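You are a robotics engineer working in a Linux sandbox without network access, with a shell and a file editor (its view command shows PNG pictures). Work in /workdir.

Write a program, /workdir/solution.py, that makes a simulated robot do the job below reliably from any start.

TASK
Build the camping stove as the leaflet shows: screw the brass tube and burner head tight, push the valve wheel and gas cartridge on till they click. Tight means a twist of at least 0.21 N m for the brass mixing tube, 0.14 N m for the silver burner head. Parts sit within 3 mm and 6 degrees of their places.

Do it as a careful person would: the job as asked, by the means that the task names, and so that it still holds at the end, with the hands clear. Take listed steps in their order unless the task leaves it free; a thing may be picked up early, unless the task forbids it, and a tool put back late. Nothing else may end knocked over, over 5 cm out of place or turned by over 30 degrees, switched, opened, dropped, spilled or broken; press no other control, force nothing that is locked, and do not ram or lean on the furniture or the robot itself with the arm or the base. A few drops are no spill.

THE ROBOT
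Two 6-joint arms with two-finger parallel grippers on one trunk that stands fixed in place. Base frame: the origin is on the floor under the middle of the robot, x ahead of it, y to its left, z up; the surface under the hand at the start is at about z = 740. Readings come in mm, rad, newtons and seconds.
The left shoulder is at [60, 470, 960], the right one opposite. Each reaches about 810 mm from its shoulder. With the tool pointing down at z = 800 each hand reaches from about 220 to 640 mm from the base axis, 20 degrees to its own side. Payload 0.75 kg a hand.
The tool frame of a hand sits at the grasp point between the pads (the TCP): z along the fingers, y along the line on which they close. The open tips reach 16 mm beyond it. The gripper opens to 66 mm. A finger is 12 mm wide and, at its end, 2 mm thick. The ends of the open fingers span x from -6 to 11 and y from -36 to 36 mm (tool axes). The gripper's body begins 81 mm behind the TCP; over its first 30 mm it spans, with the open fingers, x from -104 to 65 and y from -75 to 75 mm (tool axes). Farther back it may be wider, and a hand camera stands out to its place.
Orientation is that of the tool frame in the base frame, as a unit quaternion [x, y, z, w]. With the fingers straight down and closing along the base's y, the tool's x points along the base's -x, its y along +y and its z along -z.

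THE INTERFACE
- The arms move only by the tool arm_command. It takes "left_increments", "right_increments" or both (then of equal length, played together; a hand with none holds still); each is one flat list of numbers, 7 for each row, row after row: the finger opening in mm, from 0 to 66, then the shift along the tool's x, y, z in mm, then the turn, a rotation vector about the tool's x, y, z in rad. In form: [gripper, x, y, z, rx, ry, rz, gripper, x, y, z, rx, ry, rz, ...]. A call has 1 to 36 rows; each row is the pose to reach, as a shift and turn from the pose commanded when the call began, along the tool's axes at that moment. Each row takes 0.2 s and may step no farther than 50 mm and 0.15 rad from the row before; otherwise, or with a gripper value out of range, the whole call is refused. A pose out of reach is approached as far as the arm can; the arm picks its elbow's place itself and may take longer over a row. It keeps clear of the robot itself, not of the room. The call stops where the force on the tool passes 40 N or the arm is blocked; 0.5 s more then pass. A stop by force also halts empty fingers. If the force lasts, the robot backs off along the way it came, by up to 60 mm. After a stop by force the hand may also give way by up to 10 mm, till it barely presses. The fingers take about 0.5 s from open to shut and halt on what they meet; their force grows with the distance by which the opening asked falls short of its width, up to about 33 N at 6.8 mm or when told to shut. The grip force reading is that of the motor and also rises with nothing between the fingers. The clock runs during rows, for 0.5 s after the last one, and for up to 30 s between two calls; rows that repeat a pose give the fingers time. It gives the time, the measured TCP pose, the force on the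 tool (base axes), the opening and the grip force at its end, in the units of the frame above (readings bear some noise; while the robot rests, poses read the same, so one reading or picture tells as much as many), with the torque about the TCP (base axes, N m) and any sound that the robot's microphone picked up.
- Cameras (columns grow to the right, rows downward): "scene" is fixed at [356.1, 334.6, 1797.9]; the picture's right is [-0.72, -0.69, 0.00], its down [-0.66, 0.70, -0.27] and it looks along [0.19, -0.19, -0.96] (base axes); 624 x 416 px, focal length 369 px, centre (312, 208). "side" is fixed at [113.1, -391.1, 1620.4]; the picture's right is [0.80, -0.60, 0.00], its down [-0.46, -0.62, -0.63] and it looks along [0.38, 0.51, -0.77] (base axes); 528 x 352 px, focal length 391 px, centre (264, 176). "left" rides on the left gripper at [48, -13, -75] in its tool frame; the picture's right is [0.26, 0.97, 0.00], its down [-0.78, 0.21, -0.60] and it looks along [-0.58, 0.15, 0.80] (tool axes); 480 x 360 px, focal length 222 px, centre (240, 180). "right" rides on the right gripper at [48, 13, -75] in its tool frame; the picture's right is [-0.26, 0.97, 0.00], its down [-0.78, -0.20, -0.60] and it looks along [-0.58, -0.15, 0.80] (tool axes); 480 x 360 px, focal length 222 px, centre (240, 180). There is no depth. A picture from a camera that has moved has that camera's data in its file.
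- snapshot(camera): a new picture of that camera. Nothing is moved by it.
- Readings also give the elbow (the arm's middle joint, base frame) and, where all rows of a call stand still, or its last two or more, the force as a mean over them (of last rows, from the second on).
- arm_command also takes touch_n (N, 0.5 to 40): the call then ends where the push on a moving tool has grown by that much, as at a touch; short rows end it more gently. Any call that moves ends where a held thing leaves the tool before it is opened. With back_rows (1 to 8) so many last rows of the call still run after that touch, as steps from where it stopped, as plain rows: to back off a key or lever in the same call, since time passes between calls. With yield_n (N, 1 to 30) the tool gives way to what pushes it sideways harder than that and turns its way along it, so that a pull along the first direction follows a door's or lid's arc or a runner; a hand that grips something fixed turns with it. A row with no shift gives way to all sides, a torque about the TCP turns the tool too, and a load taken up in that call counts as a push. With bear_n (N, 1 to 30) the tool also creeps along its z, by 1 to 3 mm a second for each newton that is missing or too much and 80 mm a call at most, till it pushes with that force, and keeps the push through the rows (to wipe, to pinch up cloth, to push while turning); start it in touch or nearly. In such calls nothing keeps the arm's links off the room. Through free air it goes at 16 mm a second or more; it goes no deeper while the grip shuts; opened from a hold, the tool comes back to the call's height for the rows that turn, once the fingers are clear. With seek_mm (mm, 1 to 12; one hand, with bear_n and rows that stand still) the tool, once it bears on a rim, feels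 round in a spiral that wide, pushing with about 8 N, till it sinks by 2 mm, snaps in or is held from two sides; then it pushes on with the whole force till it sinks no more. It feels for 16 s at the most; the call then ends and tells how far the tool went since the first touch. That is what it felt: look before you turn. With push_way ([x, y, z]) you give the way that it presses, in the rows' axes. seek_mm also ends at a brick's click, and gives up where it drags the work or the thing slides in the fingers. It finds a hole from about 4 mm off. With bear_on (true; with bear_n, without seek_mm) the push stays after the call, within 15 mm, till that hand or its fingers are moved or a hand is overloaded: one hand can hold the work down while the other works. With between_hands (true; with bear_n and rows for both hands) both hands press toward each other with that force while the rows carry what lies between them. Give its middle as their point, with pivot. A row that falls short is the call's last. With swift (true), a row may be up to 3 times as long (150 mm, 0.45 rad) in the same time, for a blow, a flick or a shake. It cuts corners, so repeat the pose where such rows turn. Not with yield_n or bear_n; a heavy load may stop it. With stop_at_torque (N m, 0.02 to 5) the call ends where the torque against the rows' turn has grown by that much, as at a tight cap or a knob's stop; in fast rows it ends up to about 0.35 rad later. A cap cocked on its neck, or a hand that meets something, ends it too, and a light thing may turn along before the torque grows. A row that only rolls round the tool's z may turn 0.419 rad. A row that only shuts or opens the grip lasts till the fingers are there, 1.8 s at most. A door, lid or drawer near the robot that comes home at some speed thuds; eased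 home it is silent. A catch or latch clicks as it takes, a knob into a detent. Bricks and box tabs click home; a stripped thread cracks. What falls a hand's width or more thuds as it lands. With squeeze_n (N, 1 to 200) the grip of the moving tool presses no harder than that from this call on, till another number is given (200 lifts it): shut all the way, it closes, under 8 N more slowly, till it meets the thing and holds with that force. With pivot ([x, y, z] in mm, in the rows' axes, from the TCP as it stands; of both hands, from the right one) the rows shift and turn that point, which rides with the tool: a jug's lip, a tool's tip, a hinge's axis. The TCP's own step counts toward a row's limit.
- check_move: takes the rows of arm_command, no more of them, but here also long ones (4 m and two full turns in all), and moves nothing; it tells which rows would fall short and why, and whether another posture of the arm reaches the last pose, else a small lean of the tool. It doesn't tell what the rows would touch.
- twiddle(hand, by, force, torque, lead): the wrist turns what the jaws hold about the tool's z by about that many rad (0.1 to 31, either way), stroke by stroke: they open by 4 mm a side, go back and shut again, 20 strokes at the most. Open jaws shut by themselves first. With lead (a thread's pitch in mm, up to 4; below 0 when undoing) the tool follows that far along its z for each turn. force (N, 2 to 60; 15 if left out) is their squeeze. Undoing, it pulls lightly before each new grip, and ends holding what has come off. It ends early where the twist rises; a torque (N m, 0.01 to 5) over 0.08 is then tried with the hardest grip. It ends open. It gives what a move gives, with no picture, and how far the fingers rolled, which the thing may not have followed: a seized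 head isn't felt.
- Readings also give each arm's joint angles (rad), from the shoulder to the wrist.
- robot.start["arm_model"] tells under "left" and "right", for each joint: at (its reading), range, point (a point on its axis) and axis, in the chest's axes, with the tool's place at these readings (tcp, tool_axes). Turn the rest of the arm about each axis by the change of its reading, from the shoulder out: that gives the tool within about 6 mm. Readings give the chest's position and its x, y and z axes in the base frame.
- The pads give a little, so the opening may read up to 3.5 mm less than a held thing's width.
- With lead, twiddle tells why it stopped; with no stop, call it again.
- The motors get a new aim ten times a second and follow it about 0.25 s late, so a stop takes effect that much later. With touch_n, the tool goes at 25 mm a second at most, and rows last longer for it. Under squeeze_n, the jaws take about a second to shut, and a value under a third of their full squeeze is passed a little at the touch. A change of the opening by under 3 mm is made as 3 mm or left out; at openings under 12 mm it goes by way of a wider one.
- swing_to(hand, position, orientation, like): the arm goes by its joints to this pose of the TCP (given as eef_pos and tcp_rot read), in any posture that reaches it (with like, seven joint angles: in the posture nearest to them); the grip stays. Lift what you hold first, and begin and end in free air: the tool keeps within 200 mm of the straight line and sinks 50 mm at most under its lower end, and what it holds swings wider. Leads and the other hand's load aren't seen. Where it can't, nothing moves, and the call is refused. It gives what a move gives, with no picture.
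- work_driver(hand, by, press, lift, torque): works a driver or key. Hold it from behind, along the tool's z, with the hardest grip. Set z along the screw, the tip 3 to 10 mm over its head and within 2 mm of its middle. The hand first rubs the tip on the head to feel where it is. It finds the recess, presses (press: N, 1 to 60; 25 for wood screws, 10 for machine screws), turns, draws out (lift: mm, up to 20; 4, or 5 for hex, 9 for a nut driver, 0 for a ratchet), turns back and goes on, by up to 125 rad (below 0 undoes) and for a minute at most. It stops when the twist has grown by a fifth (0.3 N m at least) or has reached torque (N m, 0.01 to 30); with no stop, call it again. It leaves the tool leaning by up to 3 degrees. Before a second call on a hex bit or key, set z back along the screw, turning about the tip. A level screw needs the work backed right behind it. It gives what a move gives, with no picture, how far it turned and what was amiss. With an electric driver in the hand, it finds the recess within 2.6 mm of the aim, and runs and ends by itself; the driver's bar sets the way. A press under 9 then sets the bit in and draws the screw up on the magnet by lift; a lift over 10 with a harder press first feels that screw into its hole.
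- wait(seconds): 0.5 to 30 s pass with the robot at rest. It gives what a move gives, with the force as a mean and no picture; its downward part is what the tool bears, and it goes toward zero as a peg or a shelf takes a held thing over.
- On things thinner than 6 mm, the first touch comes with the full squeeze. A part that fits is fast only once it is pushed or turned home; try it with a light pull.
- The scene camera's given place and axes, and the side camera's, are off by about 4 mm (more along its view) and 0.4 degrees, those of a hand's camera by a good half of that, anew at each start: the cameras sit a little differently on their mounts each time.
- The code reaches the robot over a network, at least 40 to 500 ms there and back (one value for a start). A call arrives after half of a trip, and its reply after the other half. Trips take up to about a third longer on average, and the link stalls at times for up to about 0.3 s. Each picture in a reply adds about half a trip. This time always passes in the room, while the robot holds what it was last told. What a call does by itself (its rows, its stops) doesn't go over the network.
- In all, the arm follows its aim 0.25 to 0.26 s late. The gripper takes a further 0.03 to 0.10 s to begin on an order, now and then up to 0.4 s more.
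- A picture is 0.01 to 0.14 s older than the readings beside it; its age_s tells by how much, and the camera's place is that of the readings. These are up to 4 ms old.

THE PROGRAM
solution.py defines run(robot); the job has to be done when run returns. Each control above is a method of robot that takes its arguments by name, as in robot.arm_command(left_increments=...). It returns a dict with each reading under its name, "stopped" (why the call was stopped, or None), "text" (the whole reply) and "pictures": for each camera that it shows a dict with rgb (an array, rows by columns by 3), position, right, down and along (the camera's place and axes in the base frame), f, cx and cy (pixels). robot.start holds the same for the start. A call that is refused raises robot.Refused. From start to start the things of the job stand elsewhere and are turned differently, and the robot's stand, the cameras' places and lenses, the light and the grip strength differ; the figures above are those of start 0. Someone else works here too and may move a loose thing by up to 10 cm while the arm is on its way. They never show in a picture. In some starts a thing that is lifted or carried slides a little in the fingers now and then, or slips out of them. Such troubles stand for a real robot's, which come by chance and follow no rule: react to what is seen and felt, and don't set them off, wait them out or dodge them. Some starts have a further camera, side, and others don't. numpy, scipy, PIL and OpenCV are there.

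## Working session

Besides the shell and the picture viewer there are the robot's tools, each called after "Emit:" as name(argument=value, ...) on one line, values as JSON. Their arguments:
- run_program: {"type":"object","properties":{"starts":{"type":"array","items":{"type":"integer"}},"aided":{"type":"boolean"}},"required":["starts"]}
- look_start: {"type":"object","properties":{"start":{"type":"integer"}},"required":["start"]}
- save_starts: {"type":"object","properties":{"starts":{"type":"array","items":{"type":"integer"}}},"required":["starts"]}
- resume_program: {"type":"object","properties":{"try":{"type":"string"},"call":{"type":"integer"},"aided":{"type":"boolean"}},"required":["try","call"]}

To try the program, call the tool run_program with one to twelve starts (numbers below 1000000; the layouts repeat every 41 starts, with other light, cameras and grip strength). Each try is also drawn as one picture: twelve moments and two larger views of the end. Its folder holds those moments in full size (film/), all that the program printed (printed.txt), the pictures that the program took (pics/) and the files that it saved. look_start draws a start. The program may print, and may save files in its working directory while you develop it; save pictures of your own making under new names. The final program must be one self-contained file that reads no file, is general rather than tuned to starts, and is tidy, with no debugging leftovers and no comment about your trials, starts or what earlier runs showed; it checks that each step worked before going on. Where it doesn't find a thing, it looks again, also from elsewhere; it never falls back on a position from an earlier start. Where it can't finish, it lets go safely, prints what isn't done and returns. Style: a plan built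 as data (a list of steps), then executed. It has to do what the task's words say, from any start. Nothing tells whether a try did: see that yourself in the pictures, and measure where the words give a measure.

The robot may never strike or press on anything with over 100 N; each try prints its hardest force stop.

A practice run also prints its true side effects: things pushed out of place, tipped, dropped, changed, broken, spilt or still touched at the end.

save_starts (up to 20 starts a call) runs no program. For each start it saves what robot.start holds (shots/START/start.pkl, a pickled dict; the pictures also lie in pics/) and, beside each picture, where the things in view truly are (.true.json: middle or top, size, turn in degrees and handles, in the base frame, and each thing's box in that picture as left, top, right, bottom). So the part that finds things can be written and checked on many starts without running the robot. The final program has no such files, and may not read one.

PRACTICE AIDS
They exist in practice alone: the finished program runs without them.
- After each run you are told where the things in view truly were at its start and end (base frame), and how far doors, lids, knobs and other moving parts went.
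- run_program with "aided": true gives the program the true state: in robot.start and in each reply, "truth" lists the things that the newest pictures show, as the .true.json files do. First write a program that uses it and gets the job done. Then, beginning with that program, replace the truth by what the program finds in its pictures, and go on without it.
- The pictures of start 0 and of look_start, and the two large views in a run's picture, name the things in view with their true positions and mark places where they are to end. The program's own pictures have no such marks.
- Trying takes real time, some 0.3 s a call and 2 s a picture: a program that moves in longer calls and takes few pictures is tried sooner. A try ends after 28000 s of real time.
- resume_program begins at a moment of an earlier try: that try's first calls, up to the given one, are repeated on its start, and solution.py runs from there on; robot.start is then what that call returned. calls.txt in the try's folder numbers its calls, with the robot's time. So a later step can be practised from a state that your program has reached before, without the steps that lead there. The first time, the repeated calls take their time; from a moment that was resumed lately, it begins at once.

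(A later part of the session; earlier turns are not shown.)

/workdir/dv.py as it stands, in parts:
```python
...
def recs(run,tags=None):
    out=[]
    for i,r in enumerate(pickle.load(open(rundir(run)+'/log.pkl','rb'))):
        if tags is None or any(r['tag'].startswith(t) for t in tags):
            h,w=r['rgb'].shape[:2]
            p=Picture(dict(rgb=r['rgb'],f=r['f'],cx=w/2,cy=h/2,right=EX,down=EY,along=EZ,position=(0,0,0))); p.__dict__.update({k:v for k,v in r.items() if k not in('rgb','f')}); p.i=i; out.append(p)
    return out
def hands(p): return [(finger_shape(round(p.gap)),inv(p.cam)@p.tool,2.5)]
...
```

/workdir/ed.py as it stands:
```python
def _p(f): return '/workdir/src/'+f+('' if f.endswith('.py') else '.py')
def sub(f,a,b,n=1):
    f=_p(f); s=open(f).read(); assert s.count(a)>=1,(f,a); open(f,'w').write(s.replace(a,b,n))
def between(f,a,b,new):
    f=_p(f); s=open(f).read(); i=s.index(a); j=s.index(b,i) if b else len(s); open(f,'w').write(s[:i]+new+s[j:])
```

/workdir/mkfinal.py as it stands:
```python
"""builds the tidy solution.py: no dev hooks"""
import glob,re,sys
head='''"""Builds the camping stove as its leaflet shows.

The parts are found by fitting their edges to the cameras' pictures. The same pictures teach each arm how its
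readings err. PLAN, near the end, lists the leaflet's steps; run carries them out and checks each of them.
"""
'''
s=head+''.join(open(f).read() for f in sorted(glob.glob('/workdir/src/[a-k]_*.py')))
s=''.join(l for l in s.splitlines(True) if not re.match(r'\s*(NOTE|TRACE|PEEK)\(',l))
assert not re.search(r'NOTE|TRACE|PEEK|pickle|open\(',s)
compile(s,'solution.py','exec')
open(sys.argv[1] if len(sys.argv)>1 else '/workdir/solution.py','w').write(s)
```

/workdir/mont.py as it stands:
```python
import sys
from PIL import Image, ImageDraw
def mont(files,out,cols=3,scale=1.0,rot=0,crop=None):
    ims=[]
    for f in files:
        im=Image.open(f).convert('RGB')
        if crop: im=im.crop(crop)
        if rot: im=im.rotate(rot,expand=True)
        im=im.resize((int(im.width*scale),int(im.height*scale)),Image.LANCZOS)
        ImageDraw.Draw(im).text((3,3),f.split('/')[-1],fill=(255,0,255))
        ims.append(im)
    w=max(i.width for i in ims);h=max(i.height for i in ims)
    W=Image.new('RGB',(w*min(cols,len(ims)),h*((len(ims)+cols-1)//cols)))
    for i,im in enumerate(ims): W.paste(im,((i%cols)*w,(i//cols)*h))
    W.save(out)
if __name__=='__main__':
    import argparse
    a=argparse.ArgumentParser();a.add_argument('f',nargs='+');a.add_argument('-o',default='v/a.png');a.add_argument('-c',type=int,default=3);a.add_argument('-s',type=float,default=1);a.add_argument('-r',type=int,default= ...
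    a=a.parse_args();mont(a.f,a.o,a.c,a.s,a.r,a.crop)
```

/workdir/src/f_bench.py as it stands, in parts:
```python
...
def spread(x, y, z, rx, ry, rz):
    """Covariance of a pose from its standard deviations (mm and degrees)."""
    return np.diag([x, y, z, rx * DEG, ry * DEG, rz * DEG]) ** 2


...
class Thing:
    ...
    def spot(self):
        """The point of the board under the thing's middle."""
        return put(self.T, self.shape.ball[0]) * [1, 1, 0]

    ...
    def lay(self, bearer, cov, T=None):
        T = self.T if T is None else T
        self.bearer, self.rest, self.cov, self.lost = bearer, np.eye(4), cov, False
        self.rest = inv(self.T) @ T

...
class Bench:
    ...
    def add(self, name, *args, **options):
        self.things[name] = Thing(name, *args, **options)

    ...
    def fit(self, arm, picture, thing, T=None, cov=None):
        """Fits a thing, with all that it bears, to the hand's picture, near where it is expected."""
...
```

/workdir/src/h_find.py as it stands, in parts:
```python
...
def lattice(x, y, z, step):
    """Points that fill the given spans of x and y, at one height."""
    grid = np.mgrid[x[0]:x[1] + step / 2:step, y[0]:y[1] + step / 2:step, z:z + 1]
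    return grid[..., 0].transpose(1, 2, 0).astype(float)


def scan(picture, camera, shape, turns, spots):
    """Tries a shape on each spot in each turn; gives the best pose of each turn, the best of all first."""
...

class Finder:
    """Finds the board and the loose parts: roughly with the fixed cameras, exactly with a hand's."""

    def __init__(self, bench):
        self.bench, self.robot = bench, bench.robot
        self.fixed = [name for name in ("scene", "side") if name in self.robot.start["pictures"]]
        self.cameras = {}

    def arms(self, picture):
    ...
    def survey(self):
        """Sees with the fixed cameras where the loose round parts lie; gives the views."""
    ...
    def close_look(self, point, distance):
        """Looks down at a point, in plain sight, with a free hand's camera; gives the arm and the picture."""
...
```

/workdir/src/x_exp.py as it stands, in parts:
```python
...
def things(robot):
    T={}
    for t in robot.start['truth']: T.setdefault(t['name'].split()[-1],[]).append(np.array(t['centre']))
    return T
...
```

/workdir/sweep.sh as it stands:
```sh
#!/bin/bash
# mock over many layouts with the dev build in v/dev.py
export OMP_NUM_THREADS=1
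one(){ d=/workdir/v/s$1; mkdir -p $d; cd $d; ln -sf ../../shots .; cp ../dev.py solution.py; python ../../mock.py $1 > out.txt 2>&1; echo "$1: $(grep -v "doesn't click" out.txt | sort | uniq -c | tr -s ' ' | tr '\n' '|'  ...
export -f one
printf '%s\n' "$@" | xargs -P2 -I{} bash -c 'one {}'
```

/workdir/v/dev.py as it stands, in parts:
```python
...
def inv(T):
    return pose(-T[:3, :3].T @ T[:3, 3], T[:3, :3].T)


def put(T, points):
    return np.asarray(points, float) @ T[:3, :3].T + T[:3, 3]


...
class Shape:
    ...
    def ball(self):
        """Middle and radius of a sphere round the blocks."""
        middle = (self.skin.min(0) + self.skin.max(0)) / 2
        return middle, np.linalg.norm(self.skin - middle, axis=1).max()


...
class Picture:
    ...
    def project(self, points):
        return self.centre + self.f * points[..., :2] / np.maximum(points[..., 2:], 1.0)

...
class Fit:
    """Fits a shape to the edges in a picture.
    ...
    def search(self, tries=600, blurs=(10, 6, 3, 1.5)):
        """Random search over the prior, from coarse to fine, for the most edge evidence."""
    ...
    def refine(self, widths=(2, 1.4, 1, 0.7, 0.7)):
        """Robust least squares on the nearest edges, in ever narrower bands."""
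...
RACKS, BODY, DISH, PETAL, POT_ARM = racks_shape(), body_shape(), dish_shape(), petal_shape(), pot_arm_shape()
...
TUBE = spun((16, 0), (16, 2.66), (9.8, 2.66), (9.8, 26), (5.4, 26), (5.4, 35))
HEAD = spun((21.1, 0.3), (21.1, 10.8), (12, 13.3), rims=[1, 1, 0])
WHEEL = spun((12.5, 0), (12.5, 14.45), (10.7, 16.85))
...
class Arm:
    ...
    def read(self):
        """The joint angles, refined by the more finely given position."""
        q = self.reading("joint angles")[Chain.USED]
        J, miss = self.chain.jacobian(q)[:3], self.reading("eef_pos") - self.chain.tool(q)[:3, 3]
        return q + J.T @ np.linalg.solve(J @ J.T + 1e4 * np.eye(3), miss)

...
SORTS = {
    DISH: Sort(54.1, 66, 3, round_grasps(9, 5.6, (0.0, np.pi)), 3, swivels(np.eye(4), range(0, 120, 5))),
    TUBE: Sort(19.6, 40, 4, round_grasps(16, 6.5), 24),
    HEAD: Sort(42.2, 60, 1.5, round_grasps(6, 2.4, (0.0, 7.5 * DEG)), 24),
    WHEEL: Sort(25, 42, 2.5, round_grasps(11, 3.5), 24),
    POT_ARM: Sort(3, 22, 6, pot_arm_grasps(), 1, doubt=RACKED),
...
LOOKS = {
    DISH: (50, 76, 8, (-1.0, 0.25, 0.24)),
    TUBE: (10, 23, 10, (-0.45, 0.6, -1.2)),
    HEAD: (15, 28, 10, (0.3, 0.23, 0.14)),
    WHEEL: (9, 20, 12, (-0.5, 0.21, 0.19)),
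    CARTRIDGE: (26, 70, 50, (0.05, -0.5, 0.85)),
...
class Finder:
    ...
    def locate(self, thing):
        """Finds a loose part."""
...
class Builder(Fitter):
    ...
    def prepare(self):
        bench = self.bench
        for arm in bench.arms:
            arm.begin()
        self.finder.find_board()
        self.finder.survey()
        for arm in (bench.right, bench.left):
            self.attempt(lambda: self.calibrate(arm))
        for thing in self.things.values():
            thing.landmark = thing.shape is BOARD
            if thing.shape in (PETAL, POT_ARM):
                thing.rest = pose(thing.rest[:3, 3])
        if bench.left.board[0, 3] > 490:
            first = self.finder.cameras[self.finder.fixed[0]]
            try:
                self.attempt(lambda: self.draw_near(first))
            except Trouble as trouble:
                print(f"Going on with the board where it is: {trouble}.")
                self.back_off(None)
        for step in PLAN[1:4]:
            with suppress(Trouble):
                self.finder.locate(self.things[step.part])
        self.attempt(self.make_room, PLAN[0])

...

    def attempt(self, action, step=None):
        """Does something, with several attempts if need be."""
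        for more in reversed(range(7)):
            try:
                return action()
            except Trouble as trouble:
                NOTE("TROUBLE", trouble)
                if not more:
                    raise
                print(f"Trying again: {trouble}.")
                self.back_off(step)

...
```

View /workdir/v/a.png

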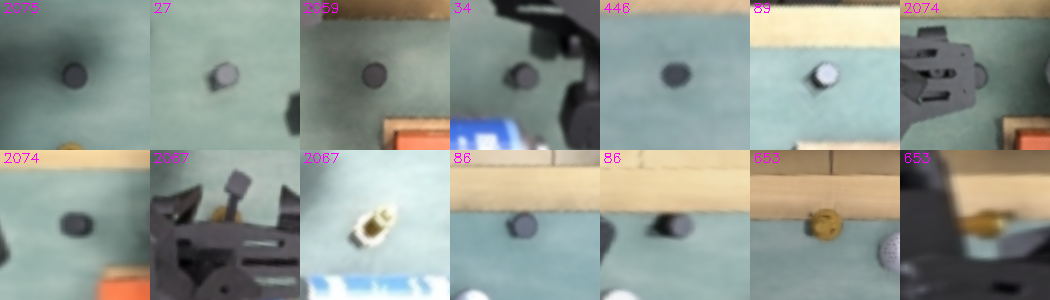

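```bash
cd /workdir && cat > t55.py <<'EOF'
"""close looks: support of the right shape on a part, of the other shapes on it, and of shapes on clutter"""
exec(open('dv.py').read())
SH=dict(tube=TUBE,head=HEAD,wheel=WHEEL,dish=DISH)
def best(p,sh,spot):
    size=sh.ball[1]; reach=14+.55*size; sort=SORTS[sh]
    spots=spot+lattice((-reach,reach),(-reach,reach),0,2+size//40); out=[]
    for T in scan(p,p.cam,sh,sort.rests,spots)[:4]:
        w,n=(Fit(p,sh,inv(p.cam)@T,sort.doubt+spread(1,1,.2,0,0,3),hands(p)) for _ in range(2))
        out+=[w.search().refine(),n.search(blurs=[1.5]).refine()]
    f=max(out,key=lambda f:f.merit,default=None); return f.support if f and f.count>30 else 0
def one(d):
    R=[]; rng=np.random.default_rng(0); done=set()
    for p in recs(d.split('/')[-1],['']):
        if p.tag not in('','dish','tube','head','wheel') or not p.side: continue
        for f in p.fits:
            if f[0] in SH and (f[0],p.tag) not in done and p.tag in('',f[0]) and len(p.fits)>1:
                T=p.cam@f[1]
                if T[2,3]>15 or np.linalg.norm(f[1][:3,3])<140: continue
                done.add((f[0],p.tag)); spot=T[:3,3]*[1,1,0]; R.append((f[0],'true',f[3],d,p.i))
                if p.tag: continue
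                for k in('tube','head','wheel'):
                    if k!=f[0]: R.append((k,'on '+f[0],best(p,SH[k],spot),d,p.i))
                    for _ in range(2):
                        s=spot+np.r_[rng.uniform(-110,110,2),0]; px=p.project(put(inv(p.cam),s))
                        if all(np.linalg.norm(s[:2]-p.things[m][:2,3])>55 for m in('tube','head','wheel')) and np.linalg.norm(s-spot)>55 and (px>30).all() and px[0]<450 and px[1]<200: R.append((k,'clutter',best(p,SH[k],s),d,p.i))
    return R
from multiprocessing import Pool
R=sum(Pool(2).map(one,sorted(glob.glob('runs/046_*')+glob.glob('runs/050_*')+glob.glob('runs/04[0-5]_start*'))[:44]),[])
for key in sorted({r[:2] for r in R}):
    v=sorted(r[2] for r in R if r[:2]==key); print(key,len(v),np.array(v[:6] if key[1]=='true' else v[-6:]),'median',round(np.median(v),2))
EOF
time OMP_NUM_THREADS=1 timeout 575 python t55.py
```

```text
('dish', 'true') 23 [0.43 0.55 0.56 0.58 0.59 0.6 ] median 0.65
('head', 'clutter') 32 [0.38 0.4  0.41 0.44 0.48 0.56] median 0.17
('head', 'on tube') 23 [0.31 0.32 0.32 0.33 0.34 0.36] median 0.28
('head', 'on wheel') 23 [0.29 0.29 0.29 0.3  0.31 0.31] median 0.25
('head', 'true') 46 [0.61 0.64 0.66 0.66 0.66 0.69] median 0.76
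('tube', 'clutter') 48 [0.26 0.27 0.27 0.28 0.3  0.31] median 0.14
('tube', 'on head') 23 [0.47 0.48 0.48 0.48 0.5  0.53] median 0.45
('tube', 'on wheel') 23 [0.36 0.36 0.37 0.37 0.39 0.4 ] median 0.32
('tube', 'true') 46 [0.62 0.62 0.63 0.63 0.64 0.67] median 0.75
('wheel', 'clutter') 43 [0.33 0.33 0.36 0.38 0.4  0.42] median 0.08
('wheel', 'on head') 23 [0.46 0.46 0.46 0.46 0.49 0.49] median 0.43
('wheel', 'on tube') 23 [0.47 0.47 0.47 0.49 0.51 0.52] median 0.45
('wheel', 'true') 46 [0.44 0.46 0.52 0.53 0.54 0.54] median 0.64
real	0m33.163s
user	0m50.951s
sys	0m4.612s
```

```bash
cd /workdir && sed -n '/def blobs/,$p' src/h_find.py
```

```text
    def blobs(self, picture, camera, thing):
        """The spots on and round the board that look like a part, each as (score, point)."""
        core, outer, height, dull, glinting = LOOKS[thing.shape]
        grid = lattice((-260, 260), (-620, 480), height, 2)
        pixels = picture.project(put(inv(camera), grid))
        image = np.log(picture.sample(pixels) + 8) @ TONES
        disc = cv2.getStructuringElement(cv2.MORPH_ELLIPSE, (core // 2 * 2 + 1,) * 2).astype(np.float32)
        middle, soft = cv2.filter2D(image, -1, disc / disc.sum()), cv2.GaussianBlur(image, (0, 0), 1)
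        contrasts = [middle - np.roll(soft, step, (0, 1)) for step in np.rint(ring(outer / 2, 16)[:, :2]).astype(int)]
        score = 0
        for tones, odds in zip(np.linspace(dull, glinting, 4, dtype=np.float32), (1, 0.9, 0.8, 0.7)):
            slack = np.float32([0.25, 0.05, 0.05]) + 0.25 * np.abs(tones)
            likeness = [np.exp(-0.5 * (((contrast - tones) / slack) ** 2).sum(2)) for contrast in contrasts]
            score = np.maximum(score, odds * np.mean(likeness, 0))
        score = cv2.GaussianBlur(score * ((pixels > 0) & (pixels < picture.size)).all(2), (0, 0), 1 + core / 8)
        peaks = (score == cv2.dilate(score, np.ones((15, 15), np.uint8))) & (score > 0.12)
        points = grid[peaks]
        hidden = self.arms(picture).hides(np.zeros(3), put(inv(camera), points), 5)
        for other in self.bench.things.values():
            if other is not thing and not other.lost and other.shape is not TABLE and other.bearer is None:
                back = inv(other.T)
                shape = RACKS if other.shape is BOARD else other.shape
                hidden |= shape.hides(put(back, camera[:3, 3]), put(back, points), 3)
        return list(zip(score[peaks][~hidden], points[~hidden] * [1, 1, 0]))

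    def spots(self, thing, views):
        """Where a part seems to lie by some pictures, the likeliest spot first."""
        blobs, spots = [blob for view in views for blob in self.blobs(*view, thing)], []
        votes = [(sum(score for score, other in blobs if np.linalg.norm(other - point) < 15) + own, point)
                 for own, point in blobs]
        for _, point in sorted(votes, key=lambda vote: -vote[0]):
            if all(np.linalg.norm(point - other) > 20 for other in spots):
                spots.append(point)
        NOTE("spots", thing.name, *[np.r_[p[:2], v] for v, p in sorted(votes, key=lambda vote: -vote[0])[:4]])
        return spots

    def survey(self):
        """Sees with the fixed cameras where the loose round parts lie; gives the views."""
        for arm in self.bench.arms:
            self.bench.park(arm)
        views, dish = [self.overview(name) for name in self.fixed], self.bench.things["dish"]
        for thing in self.bench.things.values():
            if thing.shape in (DISH, TUBE, HEAD, WHEEL) and thing.bearer is None:
                spots = self.spots(thing, views)
                covered = thing is not dish and np.linalg.norm(thing.spot - dish.spot) < 60
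                moved = not covered and all(np.linalg.norm(spot - thing.spot) > 25 for spot in spots)
                if spots and (thing.lost or moved):
                    thing.lay(None, spread(4, 4, 0.3, 0.2, 0.2, 1), pose(spots[0]))
        return views

    def close_look(self, point, distance):
        """Looks down at a point, in plain sight, with a free hand's camera; gives the arm and the picture."""
        bench = self.bench
        arms = sorted((arm for arm in bench.arms if not arm.held), key=lambda arm: arm.distance(point))
        others = [(thing.shape, inv(thing.T)) for thing in bench.things.values()
                  if thing.shape not in (TABLE, BOARD) and np.linalg.norm(thing.spot - point) > 20]
        for farther, arm, tilt, heading in itertools.product(
                (0, 40, 80, 130), arms, (-0.4, -0.2, 0, 0.2, 0.4, 0.7), (0, 0.5, -0.5, 1, -1)):
            q = bench.viewpoint(arm, point, arm.bearing(point) + heading, tilt, distance + farther, row=120)
            if q is None or not arm.chain.easy(q):
                continue
            eye = (arm.tool(q) @ arm.seat())[:3, 3]
            if not any(shape.hides(put(back, eye), put(back, [point + 8 * EZ]))[0] for shape, back in others):
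                bench.park(bench.other(arm))
                arm.opening = 66.0
                bench.travel(arm, q)
                return arm, bench.look(arm)
        return None, None

    def inspect(self, thing, spot, again=True):
        """Looks from close by whether a part lies about at a spot, and notes its pose if it does."""
        bench, sort, size = self.bench, SORTS[thing.shape], thing.shape.ball[1]
        before = [] if thing.lost else [thing.T]
        thing.lay(None, thing.cov, pose(spot) @ sort.rests[0])
        arm, picture = self.close_look(spot, 150 + 1.2 * size)
        if arm is None:
            return False
        reach = 14 + 0.55 * size
        fit, edge = None, max(abs(spot[0]) - 165, abs(spot[1] + 60) - 440) > -35
        # At the board's edge, a part may hang over it, or lie on the table; the dish may lie propped up.
        for height, tilt in [(0, 0)] + [(0, 8), (-15, 0)] * int(edge) + [(10, 12)] * (thing.shape is DISH):
            spots = spot + lattice((-reach, reach), (-reach, reach), height, 2 + size // 40)
            doubt = spread(1 + tilt / 4, 1 + tilt / 4, 0.2 + 0.05 * tilt ** 2, tilt, tilt, 3)
            best = max((bench.fit(arm, picture, thing, T, sort.doubt + carried(doubt, pose(R=T[:3, :3])))
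                        for T in scan(picture, arm.camera(), thing.shape, sort.rests, spots)[:4] + before),
                       key=lambda fit: fit.merit, default=None)
            TRACE(thing.name, arm, best) if best else None
            if best and best.count > 30 and best.support > (fit.support + 0.07 if fit else 0.42):
                fit = best
        if fit is None:
            return False
        thing.lay(None, fit.cov, arm.camera() @ fit.T)
        # What was off the middle of the view is looked at once more.
        return not again or np.linalg.norm(thing.spot - spot) < 25 or self.inspect(thing, thing.spot, False)

    def guesses(self, thing):
        """Spots at which to look for a part: by the fixed cameras, then by the hands' cameras."""
        last = [thing.spot] if thing.T[2, 3] > -100 else []
        self.survey()
        yield from [thing.spot] * int(thing.T[2, 3] > -100)
        yield from self.spots(thing, self.survey())[:2] + last
        for y in (-150, -400, 100, 300):
            arm, picture = self.close_look(np.array([0.0, y, 0]), 330)
            if arm:
                yield from self.spots(thing, [(picture, arm.camera())])[:2]

    def locate(self, thing):
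        """Finds a loose part."""
        for spot in self.guesses(thing):
            if self.inspect(thing, spot):
                return
        thing.lay(None, FIRM, shift(z=-500))
        thing.lost = True
        raise Trouble(f"the {thing.name} isn't to be found")
```

```bash
cd /workdir && python - <<'EOF'
from ed import *
sub('h_find','''        grid = lattice((-260, 260), (-620, 480), height, 2)
''','''        grid = lattice((-230 - outer, 230 + outer), (-570 - outer, 450 + outer), height, 2)
''')
sub('h_find','''        points = grid[peaks]
''','''        peaks &= (np.abs(grid[..., :2] + [0, 60]) <= [230, 510]).all(2)
        points = grid[peaks]
''')
sub('h_find','''        if fit is None:
            return False
        thing.lay(None, fit.cov''','''        if fit is None or mistaken(fit, thing.shape):
            return False
        thing.lay(None, fit.cov''')
sub('h_find','''class Finder:''','''def mistaken(fit, shape):
    """Whether another of the small round parts fits the picture better than this one, at about the same spot."""
    small = TUBE, HEAD, WHEEL
    rivals = (Fit(fit.picture, other, fit.T, spread(5, 5, 0.3, 0.5, 0.5, 0.01), fit.screens).search().refine()
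              for other in small if other is not shape)
    return shape in small and any(rival.count > 30 and rival.support > fit.support + 0.05 for rival in rivals)


class Finder:''')
sub('h_find','''        yield from self.spots(thing, self.survey())[:2] + last
        for y in (-150, -400, 100, 300):
            arm, picture = self.close_look(np.array([0.0, y, 0]), 330)
''','''        yield from self.spots(thing, self.survey())[:3] + last
        for y, x in itertools.product((-150, -400, 100, 300), (-70, 50)):
            arm, picture = self.close_look(np.array([x, y, 0.0]), 330)
''')
EOF
cat > t56.py <<'EOF'
"""mistaken(): true fits must pass, wrong shapes must be refused"""
exec(open('dv.py').read())
SH=dict(tube=TUBE,head=HEAD,wheel=WHEEL)
def best(p,sh,spot):
    size=sh.ball[1]; reach=14+.55*size; sort=SORTS[sh]
    spots=spot+lattice((-reach,reach),(-reach,reach),0,2+size//40); out=[]
    for T in scan(p,p.cam,sh,sort.rests,spots)[:4]:
        w,n=(Fit(p,sh,inv(p.cam)@T,sort.doubt+spread(1,1,.2,0,0,3),hands(p)) for _ in range(2))
        out+=[w.search().refine(),n.search(blurs=[1.5]).refine()]
    return max(out,key=lambda f:f.merit,default=None)
def one(d):
    R=[]; done=set()
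    try: ps=recs(d.split('/')[-1],[''])
    except FileNotFoundError: return R
    for p in ps:
        if p.tag not in('','tube','head','wheel') or not p.side: continue
        for f in p.fits:
            if f[0] in SH and (f[0],p.tag) not in done and p.tag in('',f[0]) and len(p.fits)>1:
                T=p.cam@f[1]
                if T[2,3]>15 or np.linalg.norm(f[1][:3,3])<140 or f[3]<.42: continue
                done.add((f[0],p.tag))
                for k,sh in SH.items():
                    g=best(p,sh,T[:3,3]*[1,1,0])
                    if g is None: continue
                    riv=max(Fit(p,o,g.T,spread(5,5,.3,.5,.5,.01),g.screens).search().refine().support for o in SH.values() if o is not sh)
                    R.append((k,f[0],g.count>30 and g.support>.42 and not mistaken(g,sh),round(float(g.support-riv),2),d[5:],p.i))
    return R
from multiprocessing import Pool
R=sum(Pool(2).map(one,sorted(glob.glob('runs/03[6-9]_start*')+glob.glob('runs/04*_start*')+glob.glob('runs/050_*'))),[])
for key in sorted({r[:2] for r in R}):
    v=[r for r in R if r[:2]==key]; m=sorted(r[3] for r in v)
    print(key,len(v),'accepted',sum(r[2] for r in v),'lead',m[:4] if key[0]==key[1] else m[-4:],[r[3:] for r in v if r[2]!=(key[0]==key[1])][:5])
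EOF
time OMP_NUM_THREADS=1 timeout 575 python t56.py
```

```text
('head', 'head') 91 accepted 91 lead [0.13, 0.14, 0.14, 0.15] []
('head', 'tube') 92 accepted 0 lead [-0.32, -0.1, 0.0, 0.02] []
('head', 'wheel') 90 accepted 0 lead [-0.18, -0.17, -0.16, -0.14] []
('tube', 'head') 91 accepted 0 lead [-0.18, -0.14, -0.14, -0.13] []
('tube', 'tube') 92 accepted 92 lead [0.1, 0.18, 0.22, 0.23] []
('tube', 'wheel') 90 accepted 0 lead [-0.15, -0.15, -0.14, -0.14] []
('wheel', 'head') 91 accepted 0 lead [-0.16, -0.15, -0.15, -0.14] []
('wheel', 'tube') 92 accepted 1 lead [-0.23, -0.22, -0.19, 0.07] [(0.07, '039_start513', 69)]
('wheel', 'wheel') 90 accepted 90 lead [0.14, 0.14, 0.14, 0.14] []
real	2m58.558s
user	4m59.638s
sys	0m9.455s
```

```bash
cd /workdir && P=runs/051_start752/pics; python mont.py $P/159_right.png $P/167_right.png $P/174_right.png $P/185_right.png $P/190_right.png $P/200_right.png $P/212_right.png $P/223_right.png -c 4 -s 0.75 -o v/a.png; OMP_NUM_THREADS=1 timeout 570 python t53.py
```

```text
['scene']
  dish 150 wrong: []
  tube 148 wrong: []
  head 142 wrong: []
  wheel 146 wrong: [(89, 1.5), (2075, 99), (27, 99), (2059, 99), (7, 1.5), (34, 99)]
['scene', 'side']
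  dish 169 wrong: []
  tube 174 wrong: [(2067, 4.5)]
  head 180 wrong: []
  wheel 175 wrong: [(86, 1.5), (2100, 1.5), (2074, 99), (2085, 1.5), (2080, 1.5)]
```

View /workdir/v/a.png

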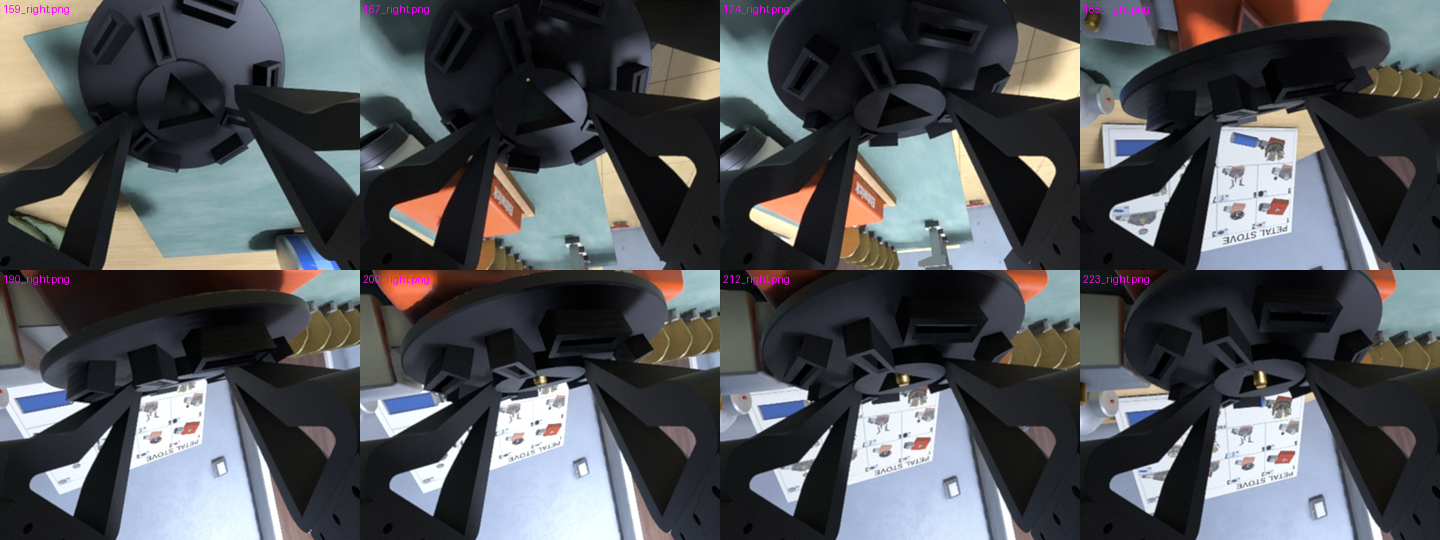

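```bash
cd /workdir && python - <<'EOF'
from ed import *
sub('j_plan','''            with suppress(Trouble):
                self.finder.locate(self.things[step.part])
''','''            with suppress(Trouble):  # it may lie under the dish
                self.attempt(lambda: self.finder.locate(self.things[step.part]), tries=3)
''')
sub('j_plan','''    def attempt(self, action, step=None):''','''    def attempt(self, action, step=None, tries=7):''')
sub('j_plan','for more in reversed(range(7)):','for more in reversed(range(tries)):')
EOF
python mkfinal.py v/final.py && python lint.py v/final.py; ./mk.sh e14 && cp solution.py v/dev.py && ./sweep.sh 14 18
```

```text
18:  1 The stove is built.| 1 start 18 calls 370 pics 122 robot s 1128 cpu 64|
14:  1 The stove is built.| 1 start 14 calls 429 pics 130 robot s 1312 cpu 68|
```

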